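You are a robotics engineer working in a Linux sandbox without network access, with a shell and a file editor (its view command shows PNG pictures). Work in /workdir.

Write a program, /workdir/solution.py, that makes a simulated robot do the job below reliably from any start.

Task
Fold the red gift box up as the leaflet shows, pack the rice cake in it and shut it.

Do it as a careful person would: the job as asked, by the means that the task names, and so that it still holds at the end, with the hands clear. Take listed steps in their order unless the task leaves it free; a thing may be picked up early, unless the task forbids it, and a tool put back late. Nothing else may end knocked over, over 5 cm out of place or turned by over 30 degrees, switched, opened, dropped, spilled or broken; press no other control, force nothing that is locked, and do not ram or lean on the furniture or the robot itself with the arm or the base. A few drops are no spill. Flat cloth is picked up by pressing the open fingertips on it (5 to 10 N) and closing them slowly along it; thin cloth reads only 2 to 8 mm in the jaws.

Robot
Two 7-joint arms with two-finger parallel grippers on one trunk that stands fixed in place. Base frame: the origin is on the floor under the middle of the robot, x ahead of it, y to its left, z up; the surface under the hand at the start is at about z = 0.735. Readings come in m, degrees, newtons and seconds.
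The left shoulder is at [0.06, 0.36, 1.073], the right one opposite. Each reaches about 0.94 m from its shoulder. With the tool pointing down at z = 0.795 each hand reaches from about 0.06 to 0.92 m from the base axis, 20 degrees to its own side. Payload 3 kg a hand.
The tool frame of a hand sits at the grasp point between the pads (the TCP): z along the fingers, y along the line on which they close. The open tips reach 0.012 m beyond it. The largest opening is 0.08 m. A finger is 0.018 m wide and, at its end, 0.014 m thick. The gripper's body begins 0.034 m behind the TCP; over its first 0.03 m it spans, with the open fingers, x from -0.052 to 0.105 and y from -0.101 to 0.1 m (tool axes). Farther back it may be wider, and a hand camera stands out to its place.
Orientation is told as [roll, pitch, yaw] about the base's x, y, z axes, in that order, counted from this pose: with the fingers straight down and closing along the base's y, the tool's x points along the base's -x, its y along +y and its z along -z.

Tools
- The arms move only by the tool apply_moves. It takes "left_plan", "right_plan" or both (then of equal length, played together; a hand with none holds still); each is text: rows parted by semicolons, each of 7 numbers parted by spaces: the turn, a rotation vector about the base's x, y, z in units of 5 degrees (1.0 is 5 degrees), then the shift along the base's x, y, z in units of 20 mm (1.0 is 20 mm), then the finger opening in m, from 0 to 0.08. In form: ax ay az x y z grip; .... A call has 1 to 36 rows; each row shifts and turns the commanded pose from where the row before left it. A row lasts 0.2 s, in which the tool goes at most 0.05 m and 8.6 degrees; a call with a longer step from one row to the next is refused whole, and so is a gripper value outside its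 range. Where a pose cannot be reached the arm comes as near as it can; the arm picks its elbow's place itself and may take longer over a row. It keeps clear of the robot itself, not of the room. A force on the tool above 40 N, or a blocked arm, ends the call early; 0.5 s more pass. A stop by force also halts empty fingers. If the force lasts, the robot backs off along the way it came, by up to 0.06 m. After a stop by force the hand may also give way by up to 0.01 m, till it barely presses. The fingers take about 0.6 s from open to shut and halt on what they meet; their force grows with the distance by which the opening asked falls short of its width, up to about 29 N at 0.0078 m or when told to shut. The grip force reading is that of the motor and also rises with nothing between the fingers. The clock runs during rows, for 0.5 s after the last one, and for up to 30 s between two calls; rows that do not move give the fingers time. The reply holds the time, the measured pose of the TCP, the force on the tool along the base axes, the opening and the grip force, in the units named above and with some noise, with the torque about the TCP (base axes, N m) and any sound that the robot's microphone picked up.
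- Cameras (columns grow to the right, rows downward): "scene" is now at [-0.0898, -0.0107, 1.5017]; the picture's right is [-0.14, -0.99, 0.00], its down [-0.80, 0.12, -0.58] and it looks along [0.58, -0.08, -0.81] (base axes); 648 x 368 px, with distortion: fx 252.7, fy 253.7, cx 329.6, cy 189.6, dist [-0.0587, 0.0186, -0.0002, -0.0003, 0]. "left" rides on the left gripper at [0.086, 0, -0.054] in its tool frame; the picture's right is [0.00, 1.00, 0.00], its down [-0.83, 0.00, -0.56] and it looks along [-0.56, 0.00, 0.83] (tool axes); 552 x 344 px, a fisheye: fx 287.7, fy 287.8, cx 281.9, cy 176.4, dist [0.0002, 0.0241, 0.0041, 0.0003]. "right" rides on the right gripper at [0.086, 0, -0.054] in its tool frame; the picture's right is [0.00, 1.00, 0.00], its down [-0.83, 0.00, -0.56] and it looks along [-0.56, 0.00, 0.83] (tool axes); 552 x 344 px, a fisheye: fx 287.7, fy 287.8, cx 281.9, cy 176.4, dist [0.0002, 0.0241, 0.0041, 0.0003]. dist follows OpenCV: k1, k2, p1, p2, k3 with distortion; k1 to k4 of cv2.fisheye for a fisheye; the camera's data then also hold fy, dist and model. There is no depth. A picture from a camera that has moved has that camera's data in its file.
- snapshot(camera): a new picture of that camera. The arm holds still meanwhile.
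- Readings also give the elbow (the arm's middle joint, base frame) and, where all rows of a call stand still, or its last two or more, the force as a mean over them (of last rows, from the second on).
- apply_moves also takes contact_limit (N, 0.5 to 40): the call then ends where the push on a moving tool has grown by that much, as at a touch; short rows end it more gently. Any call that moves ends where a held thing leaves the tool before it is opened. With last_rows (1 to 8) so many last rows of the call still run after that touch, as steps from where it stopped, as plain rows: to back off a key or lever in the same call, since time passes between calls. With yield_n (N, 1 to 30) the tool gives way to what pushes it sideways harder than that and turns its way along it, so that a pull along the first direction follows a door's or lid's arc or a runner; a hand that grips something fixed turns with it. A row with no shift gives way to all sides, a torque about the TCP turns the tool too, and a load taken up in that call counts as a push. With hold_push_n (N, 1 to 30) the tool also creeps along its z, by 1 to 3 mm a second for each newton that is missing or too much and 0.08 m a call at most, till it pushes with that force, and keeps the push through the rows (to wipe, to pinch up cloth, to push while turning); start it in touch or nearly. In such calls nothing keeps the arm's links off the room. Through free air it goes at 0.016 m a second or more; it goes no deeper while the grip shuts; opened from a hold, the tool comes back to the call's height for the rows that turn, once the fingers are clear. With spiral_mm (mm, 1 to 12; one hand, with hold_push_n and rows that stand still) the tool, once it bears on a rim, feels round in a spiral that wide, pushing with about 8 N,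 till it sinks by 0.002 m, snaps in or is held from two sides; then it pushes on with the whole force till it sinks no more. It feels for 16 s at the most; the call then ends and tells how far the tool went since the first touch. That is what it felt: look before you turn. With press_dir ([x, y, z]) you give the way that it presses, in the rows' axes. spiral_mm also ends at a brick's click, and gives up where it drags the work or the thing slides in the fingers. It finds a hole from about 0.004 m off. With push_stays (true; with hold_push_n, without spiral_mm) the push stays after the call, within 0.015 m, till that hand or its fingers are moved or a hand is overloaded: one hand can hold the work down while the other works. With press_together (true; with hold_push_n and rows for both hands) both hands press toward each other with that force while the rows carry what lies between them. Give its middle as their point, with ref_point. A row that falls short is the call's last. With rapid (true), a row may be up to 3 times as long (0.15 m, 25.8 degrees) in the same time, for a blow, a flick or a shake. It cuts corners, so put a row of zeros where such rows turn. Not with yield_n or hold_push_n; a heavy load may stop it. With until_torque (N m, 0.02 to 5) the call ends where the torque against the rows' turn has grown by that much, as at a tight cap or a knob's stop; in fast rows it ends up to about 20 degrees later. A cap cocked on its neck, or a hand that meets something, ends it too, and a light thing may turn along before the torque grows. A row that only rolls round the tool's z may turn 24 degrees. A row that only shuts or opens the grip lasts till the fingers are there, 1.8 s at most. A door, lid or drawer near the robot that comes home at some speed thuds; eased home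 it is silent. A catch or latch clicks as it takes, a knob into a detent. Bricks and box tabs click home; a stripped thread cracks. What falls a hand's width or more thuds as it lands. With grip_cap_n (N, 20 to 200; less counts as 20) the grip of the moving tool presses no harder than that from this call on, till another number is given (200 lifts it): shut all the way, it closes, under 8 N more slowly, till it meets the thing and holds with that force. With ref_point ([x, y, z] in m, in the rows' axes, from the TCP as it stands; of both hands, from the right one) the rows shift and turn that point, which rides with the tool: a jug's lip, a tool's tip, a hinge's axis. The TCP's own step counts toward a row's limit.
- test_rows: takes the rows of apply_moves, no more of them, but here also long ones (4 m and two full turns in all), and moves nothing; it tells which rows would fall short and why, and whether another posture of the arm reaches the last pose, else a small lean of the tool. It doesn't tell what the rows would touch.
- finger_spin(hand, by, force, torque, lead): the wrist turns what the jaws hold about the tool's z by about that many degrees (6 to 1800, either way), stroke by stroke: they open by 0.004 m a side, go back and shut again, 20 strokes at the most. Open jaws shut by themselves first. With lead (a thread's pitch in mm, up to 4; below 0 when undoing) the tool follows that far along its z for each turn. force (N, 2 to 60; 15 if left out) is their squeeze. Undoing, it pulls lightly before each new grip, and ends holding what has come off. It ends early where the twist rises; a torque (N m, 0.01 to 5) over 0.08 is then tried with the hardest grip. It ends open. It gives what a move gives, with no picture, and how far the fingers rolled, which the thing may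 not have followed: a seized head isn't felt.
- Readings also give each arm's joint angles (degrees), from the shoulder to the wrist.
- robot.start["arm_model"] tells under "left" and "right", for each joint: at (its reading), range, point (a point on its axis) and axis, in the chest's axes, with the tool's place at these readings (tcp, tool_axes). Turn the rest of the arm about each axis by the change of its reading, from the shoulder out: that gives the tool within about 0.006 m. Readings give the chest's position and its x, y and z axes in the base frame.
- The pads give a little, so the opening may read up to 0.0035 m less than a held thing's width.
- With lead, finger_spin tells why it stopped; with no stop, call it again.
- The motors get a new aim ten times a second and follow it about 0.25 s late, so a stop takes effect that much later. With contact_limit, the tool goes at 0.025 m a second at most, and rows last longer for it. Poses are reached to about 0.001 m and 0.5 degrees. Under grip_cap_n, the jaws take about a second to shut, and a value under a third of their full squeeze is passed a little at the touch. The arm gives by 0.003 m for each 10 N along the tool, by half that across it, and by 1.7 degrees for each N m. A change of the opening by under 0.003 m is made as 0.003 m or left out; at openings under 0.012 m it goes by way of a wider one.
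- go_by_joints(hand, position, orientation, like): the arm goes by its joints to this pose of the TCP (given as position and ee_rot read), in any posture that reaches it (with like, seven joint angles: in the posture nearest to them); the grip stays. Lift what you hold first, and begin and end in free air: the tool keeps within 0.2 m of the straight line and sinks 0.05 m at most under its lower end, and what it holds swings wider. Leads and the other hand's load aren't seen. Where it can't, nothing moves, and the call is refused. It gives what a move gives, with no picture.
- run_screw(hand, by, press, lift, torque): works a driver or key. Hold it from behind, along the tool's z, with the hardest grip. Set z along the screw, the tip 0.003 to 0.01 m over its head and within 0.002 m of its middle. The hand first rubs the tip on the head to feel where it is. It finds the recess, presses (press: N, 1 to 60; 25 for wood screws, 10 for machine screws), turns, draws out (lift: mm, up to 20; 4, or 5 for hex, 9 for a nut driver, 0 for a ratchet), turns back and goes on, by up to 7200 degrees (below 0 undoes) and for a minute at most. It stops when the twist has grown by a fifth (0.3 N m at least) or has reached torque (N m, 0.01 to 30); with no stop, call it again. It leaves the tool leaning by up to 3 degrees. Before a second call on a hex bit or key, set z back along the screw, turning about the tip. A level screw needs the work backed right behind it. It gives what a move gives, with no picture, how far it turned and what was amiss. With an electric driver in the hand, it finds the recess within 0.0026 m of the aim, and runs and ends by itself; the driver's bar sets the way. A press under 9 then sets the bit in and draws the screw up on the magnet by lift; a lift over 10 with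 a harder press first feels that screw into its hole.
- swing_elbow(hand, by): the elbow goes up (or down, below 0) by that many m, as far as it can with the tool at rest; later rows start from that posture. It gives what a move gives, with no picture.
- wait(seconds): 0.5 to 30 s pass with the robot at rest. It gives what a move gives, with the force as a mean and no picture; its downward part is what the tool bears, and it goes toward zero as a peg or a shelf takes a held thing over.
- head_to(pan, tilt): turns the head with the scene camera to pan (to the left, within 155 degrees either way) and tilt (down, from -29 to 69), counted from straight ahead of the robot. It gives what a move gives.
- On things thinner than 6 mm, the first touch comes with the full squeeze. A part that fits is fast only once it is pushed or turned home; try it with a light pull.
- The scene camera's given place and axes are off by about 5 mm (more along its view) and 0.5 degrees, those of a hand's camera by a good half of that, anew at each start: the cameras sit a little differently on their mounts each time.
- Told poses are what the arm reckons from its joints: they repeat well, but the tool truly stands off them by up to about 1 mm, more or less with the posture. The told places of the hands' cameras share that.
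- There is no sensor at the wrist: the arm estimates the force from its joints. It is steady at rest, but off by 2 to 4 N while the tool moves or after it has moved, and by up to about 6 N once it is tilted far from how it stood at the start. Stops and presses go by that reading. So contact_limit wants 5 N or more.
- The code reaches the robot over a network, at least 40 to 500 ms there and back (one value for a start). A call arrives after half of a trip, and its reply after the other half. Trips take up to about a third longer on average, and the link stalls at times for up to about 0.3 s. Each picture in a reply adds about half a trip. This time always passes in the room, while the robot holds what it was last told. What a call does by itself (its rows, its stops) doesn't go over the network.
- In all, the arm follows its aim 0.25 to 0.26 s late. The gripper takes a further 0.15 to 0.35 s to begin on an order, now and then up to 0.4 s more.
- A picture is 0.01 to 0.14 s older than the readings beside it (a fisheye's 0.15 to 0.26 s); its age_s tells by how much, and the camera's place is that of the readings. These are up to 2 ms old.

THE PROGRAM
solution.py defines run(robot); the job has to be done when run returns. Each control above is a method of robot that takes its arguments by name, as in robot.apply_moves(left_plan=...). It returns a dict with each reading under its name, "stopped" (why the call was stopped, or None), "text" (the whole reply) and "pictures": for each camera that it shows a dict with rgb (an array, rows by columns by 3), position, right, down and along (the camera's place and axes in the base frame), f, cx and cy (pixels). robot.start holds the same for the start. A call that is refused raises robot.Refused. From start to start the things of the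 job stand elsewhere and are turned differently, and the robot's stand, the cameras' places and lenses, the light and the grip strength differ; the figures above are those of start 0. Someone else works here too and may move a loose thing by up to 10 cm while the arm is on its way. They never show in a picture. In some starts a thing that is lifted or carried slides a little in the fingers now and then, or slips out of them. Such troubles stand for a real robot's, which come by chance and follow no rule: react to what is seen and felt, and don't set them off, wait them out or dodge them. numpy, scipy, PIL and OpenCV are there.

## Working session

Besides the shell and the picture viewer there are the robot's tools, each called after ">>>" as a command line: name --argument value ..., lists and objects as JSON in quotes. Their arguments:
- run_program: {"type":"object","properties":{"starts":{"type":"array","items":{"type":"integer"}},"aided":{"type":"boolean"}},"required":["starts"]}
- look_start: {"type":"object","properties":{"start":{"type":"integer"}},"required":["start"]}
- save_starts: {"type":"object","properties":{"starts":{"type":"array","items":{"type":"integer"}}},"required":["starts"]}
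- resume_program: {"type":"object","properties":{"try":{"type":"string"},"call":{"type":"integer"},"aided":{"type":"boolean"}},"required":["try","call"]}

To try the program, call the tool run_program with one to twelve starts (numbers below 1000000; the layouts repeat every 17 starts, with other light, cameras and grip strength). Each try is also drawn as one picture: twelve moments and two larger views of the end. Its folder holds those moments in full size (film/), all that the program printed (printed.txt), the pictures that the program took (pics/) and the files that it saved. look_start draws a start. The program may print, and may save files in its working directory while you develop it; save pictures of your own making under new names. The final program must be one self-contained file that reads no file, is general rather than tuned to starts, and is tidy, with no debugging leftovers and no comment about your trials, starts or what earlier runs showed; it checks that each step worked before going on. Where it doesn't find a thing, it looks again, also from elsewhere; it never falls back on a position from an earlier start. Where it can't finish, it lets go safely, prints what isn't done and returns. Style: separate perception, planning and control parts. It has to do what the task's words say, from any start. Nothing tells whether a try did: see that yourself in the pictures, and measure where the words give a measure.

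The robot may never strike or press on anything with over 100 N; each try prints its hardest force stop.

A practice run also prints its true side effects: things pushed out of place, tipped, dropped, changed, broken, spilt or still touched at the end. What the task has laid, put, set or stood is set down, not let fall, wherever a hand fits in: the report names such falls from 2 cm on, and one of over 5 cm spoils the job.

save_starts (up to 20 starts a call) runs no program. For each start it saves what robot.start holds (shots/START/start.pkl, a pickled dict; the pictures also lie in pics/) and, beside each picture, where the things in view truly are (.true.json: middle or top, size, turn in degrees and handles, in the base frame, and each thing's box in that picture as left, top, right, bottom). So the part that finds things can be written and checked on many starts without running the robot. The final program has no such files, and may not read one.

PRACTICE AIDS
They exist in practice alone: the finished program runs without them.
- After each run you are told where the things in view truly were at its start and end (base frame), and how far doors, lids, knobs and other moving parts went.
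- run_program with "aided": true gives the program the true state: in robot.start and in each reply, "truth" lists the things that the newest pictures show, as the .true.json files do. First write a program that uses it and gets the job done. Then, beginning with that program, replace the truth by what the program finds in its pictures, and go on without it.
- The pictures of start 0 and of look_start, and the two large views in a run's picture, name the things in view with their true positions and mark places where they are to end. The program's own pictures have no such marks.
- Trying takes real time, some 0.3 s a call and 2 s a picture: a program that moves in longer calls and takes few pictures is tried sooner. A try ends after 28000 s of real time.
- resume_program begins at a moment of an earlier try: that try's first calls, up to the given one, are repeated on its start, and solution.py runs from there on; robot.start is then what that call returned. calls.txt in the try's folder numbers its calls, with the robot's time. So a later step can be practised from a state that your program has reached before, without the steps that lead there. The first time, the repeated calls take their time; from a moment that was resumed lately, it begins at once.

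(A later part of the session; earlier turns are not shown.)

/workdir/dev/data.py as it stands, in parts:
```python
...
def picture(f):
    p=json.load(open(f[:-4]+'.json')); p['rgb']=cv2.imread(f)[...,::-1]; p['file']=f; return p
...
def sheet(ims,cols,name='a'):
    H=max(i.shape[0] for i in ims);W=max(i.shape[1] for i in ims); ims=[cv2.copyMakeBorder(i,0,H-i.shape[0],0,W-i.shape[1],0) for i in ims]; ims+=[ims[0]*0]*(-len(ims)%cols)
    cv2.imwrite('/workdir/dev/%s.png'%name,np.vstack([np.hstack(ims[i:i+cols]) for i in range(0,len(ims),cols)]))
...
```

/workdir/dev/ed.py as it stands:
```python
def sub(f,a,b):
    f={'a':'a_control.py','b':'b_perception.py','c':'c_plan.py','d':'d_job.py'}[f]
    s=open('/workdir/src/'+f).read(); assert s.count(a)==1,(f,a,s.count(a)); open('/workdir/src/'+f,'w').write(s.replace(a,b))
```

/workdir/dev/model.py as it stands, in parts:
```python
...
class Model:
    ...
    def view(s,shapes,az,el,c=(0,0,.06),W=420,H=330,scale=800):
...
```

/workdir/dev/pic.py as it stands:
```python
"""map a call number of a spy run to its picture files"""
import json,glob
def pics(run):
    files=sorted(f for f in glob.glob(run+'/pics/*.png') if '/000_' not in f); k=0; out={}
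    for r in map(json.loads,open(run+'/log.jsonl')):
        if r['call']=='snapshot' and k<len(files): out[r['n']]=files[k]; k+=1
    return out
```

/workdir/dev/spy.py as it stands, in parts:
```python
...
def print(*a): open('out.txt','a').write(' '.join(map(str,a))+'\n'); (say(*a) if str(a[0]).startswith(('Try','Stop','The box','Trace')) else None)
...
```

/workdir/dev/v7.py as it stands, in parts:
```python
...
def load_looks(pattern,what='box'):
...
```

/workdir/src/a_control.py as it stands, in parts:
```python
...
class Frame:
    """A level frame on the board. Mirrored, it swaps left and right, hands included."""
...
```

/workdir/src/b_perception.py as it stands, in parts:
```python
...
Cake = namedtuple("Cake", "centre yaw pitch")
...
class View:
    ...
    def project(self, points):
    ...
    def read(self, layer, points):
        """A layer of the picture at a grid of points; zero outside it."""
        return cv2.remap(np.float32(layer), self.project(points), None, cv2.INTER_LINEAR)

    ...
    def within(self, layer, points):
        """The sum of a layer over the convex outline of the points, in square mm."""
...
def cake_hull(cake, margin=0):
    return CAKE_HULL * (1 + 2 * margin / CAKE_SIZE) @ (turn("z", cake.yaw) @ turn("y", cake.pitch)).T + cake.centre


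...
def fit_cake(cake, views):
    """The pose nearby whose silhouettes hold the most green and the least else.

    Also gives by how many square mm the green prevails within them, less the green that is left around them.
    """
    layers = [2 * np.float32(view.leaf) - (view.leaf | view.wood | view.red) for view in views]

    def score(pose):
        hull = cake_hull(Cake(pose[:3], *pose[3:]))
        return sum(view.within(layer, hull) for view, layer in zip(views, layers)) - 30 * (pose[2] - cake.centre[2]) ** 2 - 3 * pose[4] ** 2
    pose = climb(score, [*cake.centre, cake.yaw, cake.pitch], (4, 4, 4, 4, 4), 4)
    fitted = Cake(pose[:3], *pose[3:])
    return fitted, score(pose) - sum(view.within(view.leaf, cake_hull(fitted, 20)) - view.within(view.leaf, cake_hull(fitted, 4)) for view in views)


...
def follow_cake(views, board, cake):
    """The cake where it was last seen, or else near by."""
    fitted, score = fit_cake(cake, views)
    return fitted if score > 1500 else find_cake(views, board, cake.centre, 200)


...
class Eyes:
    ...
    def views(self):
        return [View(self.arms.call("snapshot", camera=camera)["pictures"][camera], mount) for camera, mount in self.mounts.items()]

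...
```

```bash
cd /workdir; export OMP_NUM_THREADS=1 OPENBLAS_NUM_THREADS=1; cat dev/v7.py; cat dev/v8.py; cat dev/spy.py; cat runs/046_start107/out.txt | tail -50
```

```text
"""all box looks of spy runs.  L=load_looks(glob) ; each: run,n,label,guess,changed,got,true,fresh,views()"""
exec(open('/workdir/dev/off.py').read()); exec(open('/workdir/dev/data.py').read()); exec(open('/workdir/dev/pic.py').read())
from types import SimpleNamespace as NS
S2={v:k for k,v in LONG.items()}
def tobox(b): return b and Box(Frame(*b[0]),b[1])
def load_looks(pattern,what='box'):
    out=[]
    for run in sorted(glob.glob('/workdir/runs/'+pattern)):
        if not os.path.exists(run+'/looks.jsonl'): continue
        P=pics(run); T={}; th={}; when={}; R={}
        for r in map(json.loads,open(run+'/log.jsonl')):
            for t in r.get('truth',[]): th[t['name']]=t; when[t['name']]=r['n']
            T[r['n']]=(dict(th),{k for k,n in when.items() if n>r['n']-3}); R[r['n']]={**R.get(r['n']-1,{}),**r}
        lab={}; last=''
        for l in open(run+'/out.txt'):
            w=l.split()
            if w and w[0].isdigit(): last=w[1]
            elif len(w)>1 and w[0] in('look','cake','held') : lab[int(w[1])]=last
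        for k in map(json.loads,open(run+'/looks.jsonl')):
            if k['what']!=what or k['n'] not in P: continue
            n=k['n']; th,fr=T[n]; x=NS(run=run,s=run.split('start')[1],n=n,label=lab.get(n,''),raw=k,th=th,reply=R[n],files=[P[i] for i in (n-2,n-1,n)],mounts=k['mounts'])
            x.true=truth_box(th) if th else None; x.fresh={c for c in CREASES if 'red gift box '+c in fr}
            if what=='box': x.guess=tobox(k['guess']); x.changed=k['changed']; x.got=tobox(k['got'])
            x.views=lambda x=x:[View(picture(f),np.array(x.mounts[f[:-4].split('_')[-1]])) for f in x.files]
            out.append(x)
    return out
def errs(x,b,lim=(5,12)):
    if not b: return 'None',True
    e=err(b,x.true); w={c:b.angles[c]-x.true.angles[c] for c in CREASES if c in x.fresh and abs(b.angles[c]-x.true.angles[c])>lim[S2[c] not in('F','B','Lid')]}
    return '%s %s'%(e,' '.join('%s%+.0f'%(S2[c],d) for c,d in w.items())),bool(np.abs(e*[1,1,1.5]).max()>3.2 or any(c in x.changed or S2[c] in('F','B','Lid') for c in w))
if __name__=='__main__' and len(sys.argv)>1 and sys.argv[1]=='list':
    L=load_looks(sys.argv[2]); print(len(L))
    for x in L:
        t,bad=errs(x,x.got)
        if bad: print(x.s,x.n,x.label[:22],[S2[c] for c in x.changed],'got',t,'| guess',errs(x,x.guess)[0])
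"""v8.py pattern start:n ... : pictures with the truth (top) and optional fit"""
_a=__import__('sys').argv[1:]; __import__('sys').argv[1:]=[]
exec(open('/workdir/dev/v7.py').read())
L=load_looks(_a[0]); ims=[]
for a in _a[1:]:
    s,n,*o=a.split(':'); x=[x for x in L if x.s==s and x.n==int(n)][0]; V=x.views()
    b=x.true if not o else x.got if o[0]=='g' else locate_box(x.guess,V,x.changed,x.guess.angles,3)
    ims+=[overlay(v,b) if o!=['p'] else cv2.convertScaleAbs(np.ascontiguousarray(v.picture['rgb'][...,::-1]),alpha=1.3) for v in V]
    print(a,x.label,[ (len(v.edges(Shape(b),2.5)[0]),overlap(b,[v])) for v in V] if b else None)
sheet(ims,3)

# ---- development driver ----
import json,traceback,time
say=print
def print(*a): open('out.txt','a').write(' '.join(map(str,a))+'\n'); (say(*a) if str(a[0]).startswith(('Try','Stop','The box','Trace')) else None)
np.set_printoptions(precision=0,suppress=True,linewidth=200)
LONG={'F':'front wall','B':'back wall','Lid':'lid','T':'tuck flap'}
for n_,w_ in (('l','left'),('r','right')):
    LONG.update({n_+'fe':w_+' front ear',n_+'be':w_+' back ear',n_+'w':w_+' lid wing',n_+'o':w_+' outer wall',n_+'t':w_+' wall top',n_+'i':w_+' inner wall'})
SH={v:k for k,v in LONG.items()}
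def dump(f,d): open(f,'a').write(json.dumps(d,default=lambda a:a.tolist() if hasattr(a,'tolist') else [a.origin,a.yaw])+'\n')
class Spy:
    def __init__(s,robot):
        s.robot=robot; s.start=robot.start; s.Refused=robot.Refused; s.n=RESUME['n'] if RESUME else 0; s.things={}; s.when={}; s.notes=[]; s.see(robot.start); s.was={}
    def see(s,r):
        for t in r.get('truth',[]): k=t['name'].replace('red gift box ',''); s.things[k]=t; s.when[k]=s.n
    def __getattr__(s,name):
        def call(**k):
            r=getattr(s.robot,name)(**k); s.n+=1; s.see(r); s.notes+=['HOP']*(name in('go_by_joints','swing_elbow'))
            for l in r['text'].split('\n') if name!='snapshot' else ():
                key=l.split(':')[0]
                if not(key.startswith(('left_','right_','chest','head','time_s','stopped','stops so')) or 'allow a turn' in key): s.notes.append(l[:160])
            if r.get('stopped'): s.notes.append('STOP '+r['stopped'][:110])
            dump('log.jsonl',{'n':s.n,'call':name,'args':k,**{k:v for k,v in r.items() if k not in('pictures','arm_model')}})
            return r
        return call
    def box(s):
        b=s.things['red gift box']; return Box(Frame((b['centre'][0]*1000,b['centre'][1]*1000,744),b['yaw']+90),{c:s.things.get(c,{'now':0})['now'] for c in CREASES})
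    def cake(s): c=s.things['rice cake']; return Cake(np.array(c['centre'])*1000,c['yaw'],0)
    def fresh(s,k): return s.when.get(k,-9)>s.n-3
    def line(s,f):
        if 'red gift box' not in s.things: return ''
        b=s.box(); A=b.angles; t=' '.join('%s=%.0f'%(SH[k],A[k]) for k in CREASES if abs(A[k]-s.was.get(k,0))>2); s.was={k:(v if abs(v-s.was.get(k,0))>2 else s.was.get(k,0)) for k,v in A.items()}
        return 'd%s y%.0f t%d | %s'%(f.from_base(b.frame.origin)[:2],b.frame.yaw-f.yaw,s.things['red gift box']['tilt'],t)
NAMES=[]
def named(n,f):
    def w(*a,**k):
        r=f(*a,**k)
        if isinstance(r,list) and r and isinstance(r[0],Beat): NAMES.append(n)
        return r
    return w
for n_ in PLANS: globals()[n_]=named(n_,globals()[n_])
play0=Arms.play
def play(s,f,beats,later=(),**k):
    name='+'.join(NAMES)+('~' if f.side<0 else ''); NAMES.clear(); SPY.notes=[]; err=''
    try: play0(s,f,beats,later,**k)
    except Trouble as e: err=' TROUBLE '+str(e)[:160]; raise
    finally:
        R=s.reply; g=JOB.box.frame if JOB.box else GROUND
        print('%d %s t=%.0f %s | %s %s%s'%(SPY.n,name,R['time_s'],SPY.line(g),' '.join('%s%s g%.1f/%.0f'%(h[0],np.array(R[h+'_force'])@g.axes,R[h+'_finger_gap']*1000,R[h+'_grip_force']) for h in HANDS),' '.join(SPY.notes),err))
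Arms.play=play
def guarded(f,*a):
    try: return f(*a)
    except Exception: print(traceback.format_exc())
def berr(b,t): return np.r_[t.frame.from_base(b.frame.origin)[:2],b.frame.yaw-t.frame.yaw]
locate0,find_cake0,held0,inside0,calibrate0=locate_box,find_cake,find_held_cake,cake_is_inside,Eyes.calibrate
def locate_box(guess,views,changed,*a):
    t0=time.process_time(); b=guarded(locate0,guess,views,changed,*a); dt=time.process_time()-t0
    dump('looks.jsonl',{'n':SPY.n,'what':'box','guess':guess,'changed':changed,'more':a,'mounts':JOB.eyes.mounts,'got':b})
    if not SPY.things:
        print('    look',SPY.n,b and berr(b,guess),b and ' '.join('%s=%.0f'%(SH[c],b.angles[c]) for c in CREASES if c in changed or abs(b.angles[c]-guess.angles[c])>4)); return b
    t=SPY.box(); t=t._replace(angles={c:a if SPY.fresh(c) else (b or guess).angles[c] for c,a in t.angles.items()})
    wrong=[c for c in CREASES if b and abs(b.angles[c]-t.angles[c])>(5 if SH[c] in('F','B','Lid') else 12)]
    helped=ASSIST and SPY.fresh('red gift box') and (not b or np.abs(berr(b,t)*[1,1,1.5]).max()>3.5 or any(c in changed or SH[c] in('F','B','Lid') for c in wrong))
    print('    look %d %.1fs guess%s got%s %s %s'%(SPY.n,dt,berr(guess,t),b and berr(b,t),' '.join('%s%+.0f'%(SH[c],b.angles[c]-t.angles[c]) for c in wrong),'ASSIST'*bool(helped)))
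    return t if helped else b
def cake_report(what,c,limit,extra):
    dump('looks.jsonl',{'n':SPY.n,'what':what,'mounts':JOB.eyes.mounts,'got':c,**extra})
    if 'rice cake' not in SPY.things: print('   ',what,SPY.n,c and (c.centre,round(c.yaw))); return c
    t=SPY.cake(); e=c and np.r_[c.centre-t.centre,(c.yaw-t.yaw+90)%180-90]; helped=ASSIST and SPY.fresh('rice cake') and (not c or np.abs(e).max()>limit)
    print('   ',what,SPY.n,t.centre,'t%d'%SPY.things['rice cake']['tilt'],'err',e,'ASSIST'*bool(helped)); return t if helped else c
def find_cake(views,board,near,radius): return cake_report('cake',guarded(find_cake0,views,board,near,radius),8,{'board':board,'near':near,'radius':radius})
follow0,down0=follow_cake,lid_is_down
def follow_cake(views,board,cake): return cake_report('follow',guarded(follow0,views,board,cake),8,{'board':board,'before':cake})
def lid_is_down(box,views):
    r=down0(box,views); print('    down',r); return r
def find_held_cake(views,jaws): return cake_report('held',guarded(held0,views,jaws),6,{'jaws':jaws})
def cake_is_inside(box,views):
    r=guarded(inside0,box,views); dump('looks.jsonl',{'n':SPY.n,'what':'inside','guess':box,'mounts':JOB.eyes.mounts,'got':bool(r)})
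    if 'rice cake' not in SPY.things: print('    inside',r); return r
    p=SPY.box().frame.from_base(SPY.cake().centre); t=abs(p[0])<30 and abs(p[1])<30 and p[2]<32
    print('    inside',r,p,'ASSIST'*bool(ASSIST and t!=r)); return t if ASSIST else r
def calibrate(s,blank,views):
    b=calibrate0(s,blank,views); print('    calibrate',SPY.n,b and (berr(b,SPY.box()) if SPY.things else b.frame.origin),*[m*[1,1,1,570,570,570] for m in s.mounts.values()]); return b
Eyes.calibrate=calibrate
init0=Job.__init__
def init(s,robot):
    global JOB; JOB=s; init0(s,robot)
    if RESUME:
        s.box=Box(Frame(*RESUME['box'][0]),RESUME['box'][1]); s.board=Frame(*RESUME['board']); s.cake=Cake(np.array(RESUME['cake'][0]),*RESUME['cake'][1:])
        s.seen=s.box.angles; s.eyes.mounts={k:np.array(v) for k,v in RESUME['mounts'].items()}; s.arms.aim={h:Pose(np.array(p),np.array(R),g) for h,(p,R,g) in RESUME['aim'].items()}
Job.__init__=init
def staged(i,name,f):
    def w(s):
        if RESUME and i<RESUME['stage'] or i>UNTIL: return
        dump('state.jsonl',{'n':SPY.n,'stage':i,'box':s.box,'board':s.board,'cake':s.cake,'mounts':s.eyes.mounts,'aim':s.arms.aim}); f(s)
    return w
for i_,n_ in enumerate(STAGES): setattr(Job,n_,staged(i_,n_,getattr(Job,n_)))
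run0=run
def run(robot):
    global SPY; SPY=Spy(robot); guarded(run0,SPY)
118 squeeze_side~ t=229 d[ 2. -1.] y-0 t0 | lt=72 li=108 | l[ 1. -1.  1.] g9.3/22 r[ 2. -0.  3.] g2.8/34 
119 press_side+squeeze_side~ t=231 d[ 2. -1.] y-0 t0 | F=89 lt=84 li=96 | l[-4. -0. 16.] g9.6/14 r[ 2. -1.  3.] g2.8/34 heard: click
120 squeeze_side~ t=233 d[2. 0.] y1 t0 |  | l[ 1. -0. -2.] g9.3/34 r[ 2. -2.  5.] g2.8/34 
121 let_go_lid~ t=235 d[ 2. -1.] y-0 t0 | B=89 | l[ 1. -2. -2.] g9.3/34 r[2. 0. 3.] g40.0/0 
122 leave_side~ t=239 d[ 2. -1.] y-0 t0 | li=94 | l[ 1. -2. -2.] g40.3/0 r[1. 1. 3.] g40.0/0 
    look 125 0.5s guess[-2.  1.  0.] got[1. 0. 1.]  
127 clamp_side t=249 d[-1.  1.] y-1 t0 |  | l[-1. -0. -0.] g40.3/0 r[ 1. -1.  1.] g9.3/34 HOP
129 fold_wing~ t=258 d[-1.  1.] y0 t0 | lw=76 | l[-1. -1. -1.] g60.5/0 r[ 2. -0.  1.] g9.3/34 HOP
    look 132 1.5s guess[ 1. -1. -0.] got[ 1. -0.  0.]  
134 push_lid_back~ t=271 d[-1.  0.] y-0 t0 | Lid=-51 | l[ 1. -2.  1.] g40.0/0 r[ 1. -1.  1.] g9.3/34 
    look 137 0.7s guess[ 1. -0.  0.] got[ 1. -1. -0.]  
138 leave_side t=276 d[-2.  1.] y0 t0 |  | l[-1. -1. -1.] g40.0/0 r[1. 1. 3.] g40.3/0 
    look 141 0.3s guess[ 2. -1. -0.] got[ 1. -1. -0.]  
142 over_cake t=280 d[-1.  1.] y0 t0 |  | l[ 1. -4.  1.] g71.9/0 r[ 2. -0.  4.] g40.3/0 
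    cake 145 [605. 141. 765.] t0 err [-2. -1. -2.  1.] 
146 over_cake t=282 d[-1.  1.] y0 t0 |  | l[ 2. -2. -0.] g71.9/0 r[2. 0. 4.] g40.3/0 
    follow 149 [605. 141. 765.] t0 err [-1. -1. -2.  2.] 
150 over_cake t=283 d[-1.  1.] y0 t0 |  | l[-2. -2. -1.] g71.9/0 r[2. 0. 4.] g40.3/0 
151 astride_cake t=286 d[-1.  1.] y0 t0 |  | l[-0. -2.  0.] g71.9/0 r[2. 0. 4.] g40.3/0 
    cake 154 [605. 141. 765.] t0 err None 
    follow 154 [605. 141. 765.] t0 err None 
Trying to pick the rice cake up: the rice cake is out of sight.
155 draw_back t=288 d[-1.  1.] y0 t0 |  | l[ 2. -2.  1.] g71.9/0 r[2. 0. 4.] g40.3/0 
    look 158 0.9s guess[ 1. -1. -0.] got[ 1. -1. -0.]  
159 over_cake t=290 d[-1.  1.] y0 t0 |  | l[-1. -3. -3.] g71.9/0 r[ 2. -1.  4.] g40.3/0 
    cake 162 [605. 141. 765.] t0 err [-1. -1. -2.  1.] 
163 over_cake t=293 d[-1.  1.] y0 t0 |  | l[ 1. -3. -2.] g71.9/0 r[ 2. -2.  3.] g40.3/0 
    follow 166 [605. 141. 765.] t0 err [-1. -1. -2.  1.] 
167 over_cake t=294 d[-1.  1.] y0 t0 |  | l[-1. -2.  0.] g71.9/0 r[ 2. -2.  3.] g40.3/0 
168 astride_cake t=296 d[-1.  1.] y0 t0 |  | l[-0. -1. -1.] g71.9/0 r[ 2. -2.  3.] g40.3/0 
    cake 171 [605. 141. 765.] t0 err None 
    follow 171 [605. 141. 765.] t0 err None 
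Trying to pick the rice cake up: the rice cake is out of sight.
172 draw_back t=299 d[-1.  1.] y0 t0 |  | l[ 1. -3. -0.] g71.9/0 r[ 3. -1.  2.] g40.3/0 
    look 175 1.1s guess[ 1. -1. -0.] got[ 0. -1.  0.]  
176 over_cake t=302 d[-0.  1.] y-0 t0 |  | l[ 0. -3. -0.] g71.9/0 r[ 2. -1.  2.] g40.3/0 
    cake 179 [605. 141. 765.] t0 err [-1. -1. -2.  1.] 
180 over_cake t=304 d[-0.  1.] y-0 t0 |  | l[-1. -3. -1.] g71.9/0 r[1. 0. 2.] g40.3/0 
    follow 183 [605. 141. 765.] t0 err [-2. -1. -2.  2.] 
184 over_cake t=305 d[-0.  1.] y-0 t0 |  | l[-2. -3.  0.] g71.9/0 r[1. 0. 2.] g40.3/0 
185 astride_cake t=308 d[-0.  1.] y-0 t0 |  | l[ 0. -1.  1.] g71.9/0 r[ 1. -0.  2.] g40.3/0 
    cake 188 [605. 141. 765.] t0 err None 
    follow 188 [605. 141. 765.] t0 err None 
Trying to pick the rice cake up: the rice cake is out of sight.
189 draw_back t=310 d[-0.  1.] y-0 t0 |  | l[ 1. -4. -0.] g71.9/0 r[ 1. -0.  2.] g40.3/0 
    look 192 1.1s guess[ 0. -1.  0.] got[ 1. -0. -0.] Lid+5 
Stopped: could not pick the rice cake up. Not done: packing the rice cake, lid wings and tuck flap, shutting the lid.
193  t=312 d[-1.  0.] y0 t0 |  | l[ 0. -2.  0.] g71.9/0 r[ 1. -0.  2.] g40.3/0 
194 draw_back t=314 d[-1.  0.] y0 t0 |  | l[-2. -2. -2.] g71.9/0 r[ 1. -0.  2.] g40.3/0 
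195 draw_back t=315 d[-1.  0.] y0 t0 |  | l[ 0. -3.  0.] g71.9/0 r[2. 1. 1.] g40.3/0 
```

```bash
cd /workdir; export OMP_NUM_THREADS=1 OPENBLAS_NUM_THREADS=1; cat > dev/x1.py <<'E'
import sys; sys.argv[1:]=[]
exec(open('/workdir/dev/v7.py').read())
L=load_looks('046*','follow')
ims=[]
for x in L:
    V=x.views(); b=x.raw['before']; c=Cake(np.array(b[0]),*b[1:])
    f,s=fit_cake(c,V)
    per=[(round(v.within(v.leaf,cake_hull(f))),round(v.within((v.wood|v.red)&~v.leaf,cake_hull(f))),round(v.within(v.leaf,cake_hull(f,20))-v.within(v.leaf,cake_hull(f,4)))) for v in V]
    print(x.s,x.n,x.label[:14],round(s),(f.centre-c.centre).round(),per)
    if x.s=='107' and x.n in(149,154):
        for v in V:
            im=np.ascontiguousarray(v.picture['rgb'][...,::-1]).copy()
            cv2.polylines(im,[np.int32(cv2.convexHull(v.project(cake_hull(f))))],True,(255,255,0),1)
            ims.append(im)
sheet(ims,3)
E
python3 dev/x1.py
```

```text
102 22  10511 [ 88. -30.   0.] [(1604, 215, 1565), (4766, 55, 14), (6083, 93, 0)]
102 26  16234 [ 1. -1.  0.] [(5165, 96, 1), (5326, 57, 1), (6024, 124, 0)]
102 31  10812 [1. 0. 0.] [(2494, 200, 26), (5051, 420, 42), (4159, 197, 0)]
102 177  7323 [0. 0. 0.] [(5590, 42, 19), (5350, 23, 0), (1172, 4706, 0)]
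102 182  3959 [0. 0. 0.] [(2820, 98, 19), (5102, 412, 3), (1199, 4618, 0)]
103 141  11329 [0. 0. 0.] [(5054, 140, 23), (5383, 10, 18), (2581, 1472, 0)]
103 146  9293 [0. 1. 0.] [(3393, 81, 16), (5073, 130, 89), (2566, 1403, 0)]
105 149  6705 [ 1. -0.  0.] [(5086, 75, 1), (5187, 156, 19), (1238, 4552, 0)]
105 154  3878 [0. 0. 1.] [(3323, 64, 32), (4987, 632, 76), (680, 4251, 0)]
105 171  7055 [ 2. -1.  0.] [(4914, 86, 2), (5256, 94, 33), (1439, 4337, 0)]
105 176  3931 [0. 1. 0.] [(3207, 121, 62), (5078, 657, 67), (656, 4034, 0)]
106 147  15182 [ 0.  0. -0.] [(5253, 56, 58), (5277, 116, 0), (5245, 355, 0)]
106 152  10577 [2. 0. 0.] [(3028, 115, 81), (4846, 582, 91), (4118, 544, 0)]
107 149  2617 [ 0.  0. -1.] [(3741, 968, 0), (4948, 419, 14), (507, 5146, 0)]
107 154 astride_cake 1327 [2. 1. 0.] [(2965, 350, 2), (4488, 905, 78), (429, 5217, 0)]
107 166  3428 [ 0.  0. -1.] [(4518, 764, 0), (4859, 510, 4), (516, 5152, 0)]
107 171 astride_cake 1402 [2. 1. 0.] [(2998, 332, 3), (4470, 952, 42), (452, 5177, 0)]
107 183  2767 [-1.  0. -1.] [(3904, 822, 0), (4836, 526, 4), (527, 5107, 0)]
107 188 astride_cake 1171 [3. 3. 0.] [(2831, 483, 4), (4466, 886, 44), (438, 5144, 0)]
109 22  16552 [-1. -1.  0.] [(6292, 219, 33), (5180, 190, 0), (5822, 301, 0)]
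109 27  10282 [-1.  0.  0.] [(3973, 159, 75), (4450, 720, 10), (3383, 550, 0)]
109 166  16009 [0. 0. 0.] [(8650, 348, 1), (5187, 181, 44), (3548, 327, 474)]
109 171  10732 [-1.  0.  1.] [(5249, 463, 6), (4586, 726, 22), (2923, 307, 451)]
110 144  12873 [-1. -0.  0.] [(4971, 131, 0), (5306, 59, 16), (4167, 1366, 0)]
110 149  8387 [0. 0. 1.] [(2907, 178, 0), (4956, 560, 11), (2947, 1607, 0)]
112 22  12589 [0. 0. 0.] [(3602, 1277, 0), (5248, 122, 7), (5576, 430, 0)]
112 27  7885 [-4. -2.  2.] [(2247, 865, 0), (4587, 729, 9), (3308, 515, 0)]
112 164  6513 [ 1.  0. -1.] [(4892, 574, 0), (5323, 45, 16), (1399, 4432, 0)]
112 169  3720 [0. 0. 0.] [(2729, 391, 0), (5020, 478, 154), (1416, 4415, 0)]
114 144  14512 [ 0. -0.  0.] [(5510, 91, 1), (5345, 19, 142), (4651, 740, 0)]
114 149  11181 [ 0. -0.  0.] [(2919, 97, 3), (5472, 45, 180), (3762, 633, 0)]
116 144  9791 [0. 0. 0.] [(5012, 206, 35), (5223, 140, 65), (2746, 2741, 0)]
116 149  6161 [-1.  1.  0.] [(2947, 92, 49), (4312, 850, 37), (2634, 2702, 0)]
116 160  8326 [-0.  2. -1.] [(4524, 559, 2), (4986, 401, 0), (2541, 2725, 0)]
116 165  5508 [ 0. -1.  0.] [(2604, 250, 0), (4301, 836, 0), (2481, 2790, 0)]
116 176  7189 [-3.  0. -1.] [(4694, 465, 17), (4953, 430, 1), (1803, 3306, 0)]
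116 181  4180 [2. 0. 0.] [(2594, 243, 0), (4219, 926, 0), (1809, 3271, 0)]
116 198  6724 [0. 0. 0.] [(5225, 361, 0), (4863, 486, 0), (1137, 3642, 0)]
116 203  3703 [-0.  1. -1.] [(2977, 154, 0), (4249, 938, 33), (1143, 3510, 0)]
117 148  11930 [0. 0. 0.] [(4502, 77, 55), (5302, 65, 46), (3748, 1378, 0)]
117 153  8764 [0. 0. 0.] [(3245, 182, 62), (5000, 531, 119), (2951, 1526, 0)]
118 142  6178 [0. 0. 0.] [(4838, 88, 241), (5290, 115, 80), (1226, 4577, 0)]
118 147  3520 [ 1. -1. -0.] [(3280, 72, 196), (4827, 493, 181), (1072, 4704, 0)]
```

View /workdir/dev/a.png

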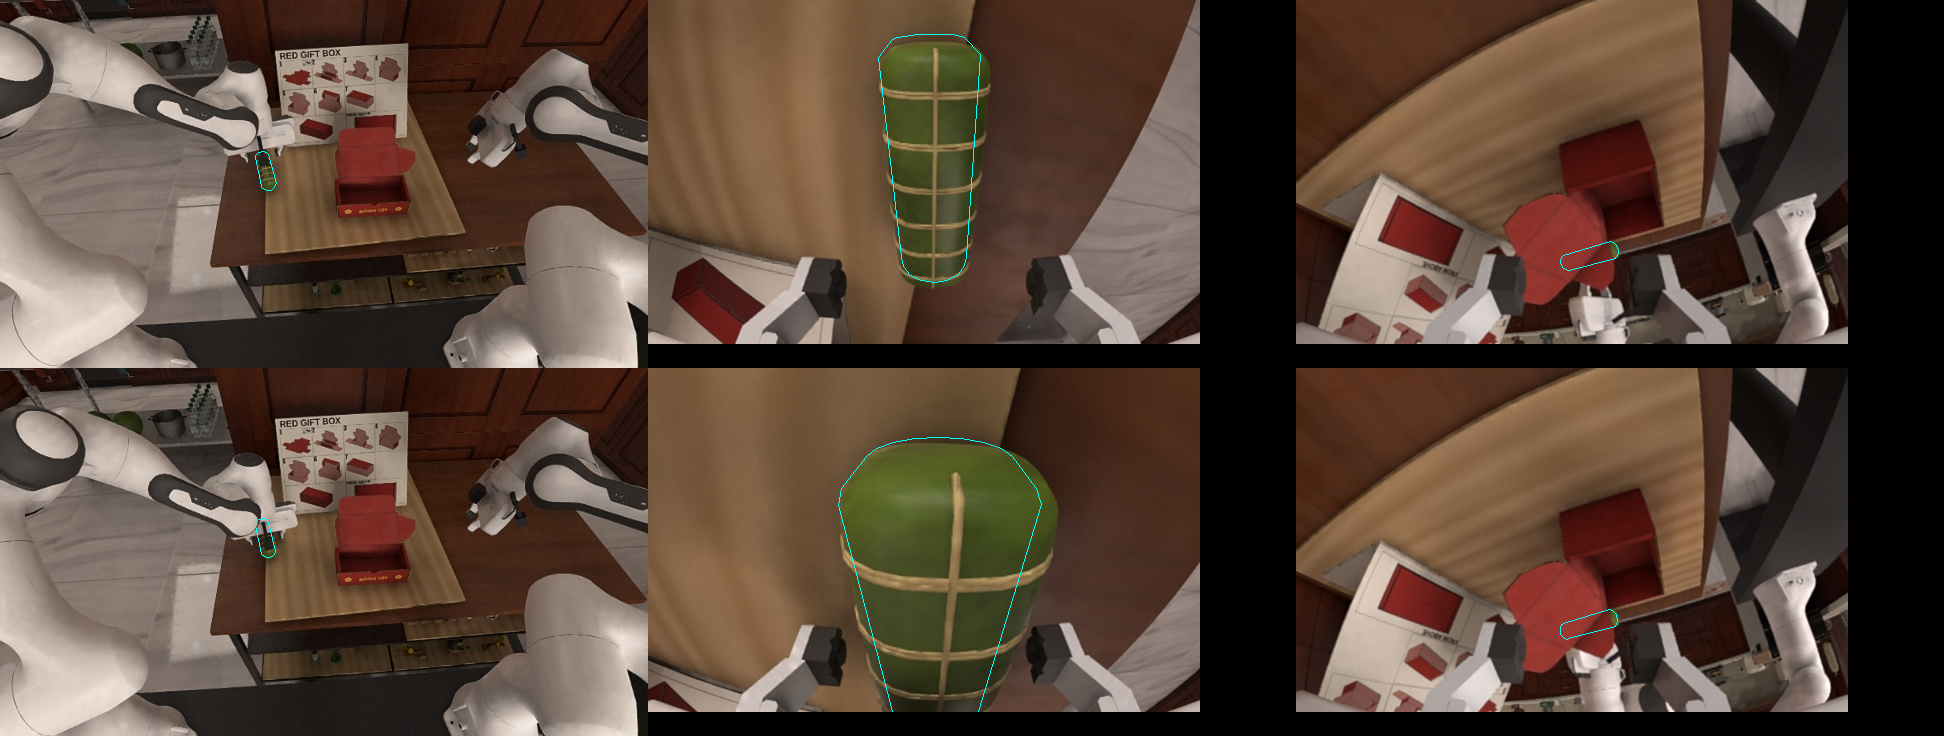

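```bash
cd /workdir; export OMP_NUM_THREADS=1 OPENBLAS_NUM_THREADS=1; cat dev/w6.py; python3 - <<'E'
exec(open('/workdir/dev/ed.py').read())
sub('b','''    Also gives by how many square mm the green prevails within them, less the green that is left around them.
''','''    Also gives by how many square mm the green prevails within them, less the green that is left around them.
    A picture in which something stands before the cake does not count.
''')
sub('b','return sum(view.within(layer, hull) for view, layer in zip(views, layers)) - 30','return sum(max(view.within(layer, hull), 0) for view, layer in zip(views, layers)) - 30')
E
cat > dev/x1.py <<'E'
import sys; sys.argv[1:]=[]
exec(open('/workdir/dev/v7.py').read())
def tr(x): c=x.th['rice cake']; return Cake(np.array(c['centre'])*1000,c['yaw'],0)
def e(c,t): return c and np.r_[c.centre-t.centre,(c.yaw-t.yaw+90)%180-90].round(1).tolist()
for x in load_looks('046*','follow'):
    V=x.views(); b=x.raw['before']; c=Cake(np.array(b[0]),*b[1:]); B=Frame(*x.raw['board'])
    f,s=fit_cake(c,V); g=x.raw['got']
    wrong=[round(fit_cake(c._replace(centre=c.centre+d),V)[1]) for d in ((90,0,0),(0,80,0),(0,-80,0))]
    print(x.s,x.n,round(s),e(follow_cake(V,B,c),tr(x)),'was',g and e(Cake(np.array(g[0]),*g[1:]),tr(x)),wrong)
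E
python3 dev/x1.py
```

```text
import sys; _a=sys.argv[1:]; sys.argv[1:]=[]
exec(open('/workdir/dev/v7.py').read())
np.set_printoptions(precision=0,suppress=True,linewidth=200); prev=None
for x in load_looks('036*','cake'):
    c=x.th['rice cake']; t=Cake(np.array(c['centre'])*1000,c['yaw'],0); V=x.views(); got=x.raw['got'] and Cake(np.array(x.raw['got'][0]),*x.raw['got'][1:])
    e=lambda c:c and np.r_[c.centre-t.centre,(c.yaw-t.yaw+90)%180-90]
    if x.raw['radius']==200:
        f,sc=fit_cake(prev,V); print(x.s,x.n,x.label,'before',e(prev),'found',e(got),'local',e(f),'%.0f'%sc,'| off by 30: %.0f'%fit_cake(prev._replace(centre=prev.centre+turn('z',prev.yaw)@(0,45,0)),V)[1])
    prev=got if got and np.abs(e(got)).max()<8 else t
102 22 -3289 [-2.0, -0.9, -1.0, -1.3] was [-1.8, -0.3, -1.5, -0.9] [10511, -1076, -2570]
102 26 16234 [-0.8, -1.3, -1.5, -0.9] was [-0.8, -1.3, -1.5, -0.9] [16234, -2916, -2128]
102 31 10812 [0.2, -0.8, -1.5, 2.1] was [0.2, -0.8, -1.5, 2.1] [10812, -2094, -1611]
102 177 10907 [0.4, -1.2, -1.5, -0.5] was [-0.1, -1.2, -0.5, 0.0] [10907, -565, -593]
102 182 7383 [0.4, -1.2, -0.5, 2.0] was [-0.1, -1.2, -0.5, 2.0] [537, -593, -601]
103 141 11329 [-3.2, -3.1, 0.4, -0.3] was [-3.2, -3.1, 0.4, -0.3] [-444, -3563, -4461]
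103 146 9293 [-3.2, -2.1, 0.9, 1.7] was [-3.2, -2.1, 0.9, 1.7] [-349, 9293, -4090]
105 149 10112 [0.8, -3.0, -2.0, -0.6] was [-0.7, -2.0, -1.5, -0.6] [-3434, -1097, -1161]
105 154 7518 [1.3, -2.0, -1.5, 0.4] was [-0.2, -2.0, -0.5, -0.6] [-2782, -1502, -1282]
105 171 9981 [-0.0, -3.0, -2.0, 0.3] was [-0.5, -3.0, -1.0, 0.3] [-3246, -1269, -1264]
105 176 7384 [-0.5, -3.5, -1.0, -0.2] was [-0.5, -2.0, -0.5, 0.3] [-2649, -1522, -1240]
106 147 15182 [0.3, -0.2, -1.0, 0.1] was [0.3, -0.2, -1.0, 0.1] [15182, 15182, -1307]
106 152 10577 [1.8, -0.2, -1.0, 1.1] was [1.8, -0.2, -1.0, 1.1] [10577, 10577, -1059]
107 149 7314 [2.5, -0.6, -3.5, 0.6] was [-1.0, -0.6, -2.5, 1.6] [-3816, -276, -321]
107 154 6076 [3.0, 0.4, -3.0, 2.1] was None [6076, -320, -341]
107 166 8208 [2.7, -0.1, -3.0, 1.2] was [-1.3, -0.6, -2.5, 1.2] [-4148, -267, -324]
107 171 6204 [2.7, 0.4, -2.5, 1.7] was None [6204, -299, -331]
107 183 7520 [2.4, -0.5, -3.0, 0.9] was [-2.1, -0.5, -2.5, 1.9] [-4071, -271, -323]
107 188 5875 [2.9, -0.5, -3.0, 0.9] was None [-2774, -297, -322]
109 22 16552 [-0.6, -3.8, -0.5, -0.7] was [-0.6, -3.8, -0.5, -0.7] [-2443, -5318, -5287]
109 27 10282 [-1.6, -3.8, 0.0, 0.3] was [-1.6, -3.8, 0.0, 0.3] [-1188, -3143, -3943]
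109 166 16009 [-1.2, -5.8, 0.5, 0.2] was [-1.2, -5.8, 0.5, 0.2] [-1375, 16033, -3671]
109 171 10732 [-2.2, -5.8, 1.5, 1.2] was [-2.2, -5.8, 1.5, 1.2] [-886, 10714, -3166]
110 144 12873 [-1.4, -3.2, 0.0, -0.5] was [-1.4, -3.2, 0.0, -0.5] [12873, 12873, -991]
110 149 8387 [-1.4, -2.7, 1.0, 0.5] was [-1.4, -2.7, 1.0, 0.5] [-1361, -1791, -652]
112 22 12589 [1.0, 1.2, -1.5, 1.7] was [1.0, 1.2, -1.5, 1.7] [-5360, -2793, -1996]
112 27 7885 [-3.5, -0.3, 0.5, 0.7] was [-3.5, -0.3, 0.5, 0.7] [-1381, -1672, -1204]
112 164 9575 [2.7, -0.7, -2.5, 0.0] was [2.2, -0.2, -2.5, 1.0] [9575, -666, -514]
112 169 6761 [3.2, 0.3, -2.5, 1.5] was [2.7, 0.3, -2.5, 2.0] [-625, -698, -651]
114 144 14512 [0.1, -2.5, 0.0, -0.1] was [0.1, -2.5, 0.0, -0.1] [14512, 14512, -1169]
114 149 11181 [0.6, -3.0, 0.5, -0.6] was [0.6, -3.0, 0.5, -0.6] [11181, 11130, -1024]
116 144 9801 [-0.5, -1.5, -1.5, -0.5] was [-1.5, -1.5, -0.5, -0.5] [-3326, -1224, -1124]
116 149 6408 [-0.5, -2.0, -0.5, 2.5] was [-2.5, -0.5, -0.5, 2.5] [-1496, -1422, -1061]
116 160 8536 [-0.9, -0.5, -2.5, 1.3] was [-1.9, 0.0, -2.5, 1.3] [-2920, -1146, -1071]
116 165 5853 [-0.9, -1.0, -3.5, 1.8] was [-1.4, -1.0, -2.5, 1.3] [-1207, -1152, -1084]
116 176 8794 [-2.6, -0.8, -2.5, 1.7] was [-4.6, -1.3, -2.5, 2.2] [-2824, -790, -851]
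116 181 5764 [-1.6, -0.3, -3.5, 2.2] was [-3.1, -0.8, -2.5, 3.2] [-1195, -806, -794]
116 198 9259 [-2.3, -1.9, -1.5, 0.8] was [-2.3, -1.9, -0.5, 0.8] [-2465, -526, -684]
116 203 6109 [-1.8, -0.4, -1.5, 1.8] was [-2.8, -0.9, -1.5, 2.3] [-1169, -766, -651]
117 148 11930 [0.8, -2.2, -0.5, -0.2] was [0.8, -2.2, -0.5, -0.2] [-1869, 11930, -3702]
117 153 8764 [0.8, -2.2, -0.5, -0.2] was [0.8, -2.2, -0.5, -0.2] [-2058, 8687, -3266]
118 142 9727 [1.4, -2.0, -2.6, -1.3] was [-0.6, -2.0, -1.6, -0.3] [9727, -1968, -1671]
118 147 7176 [0.9, -2.0, -2.1, 0.2] was [0.4, -3.0, -2.1, -0.3] [-2958, 2024, -1180]
```

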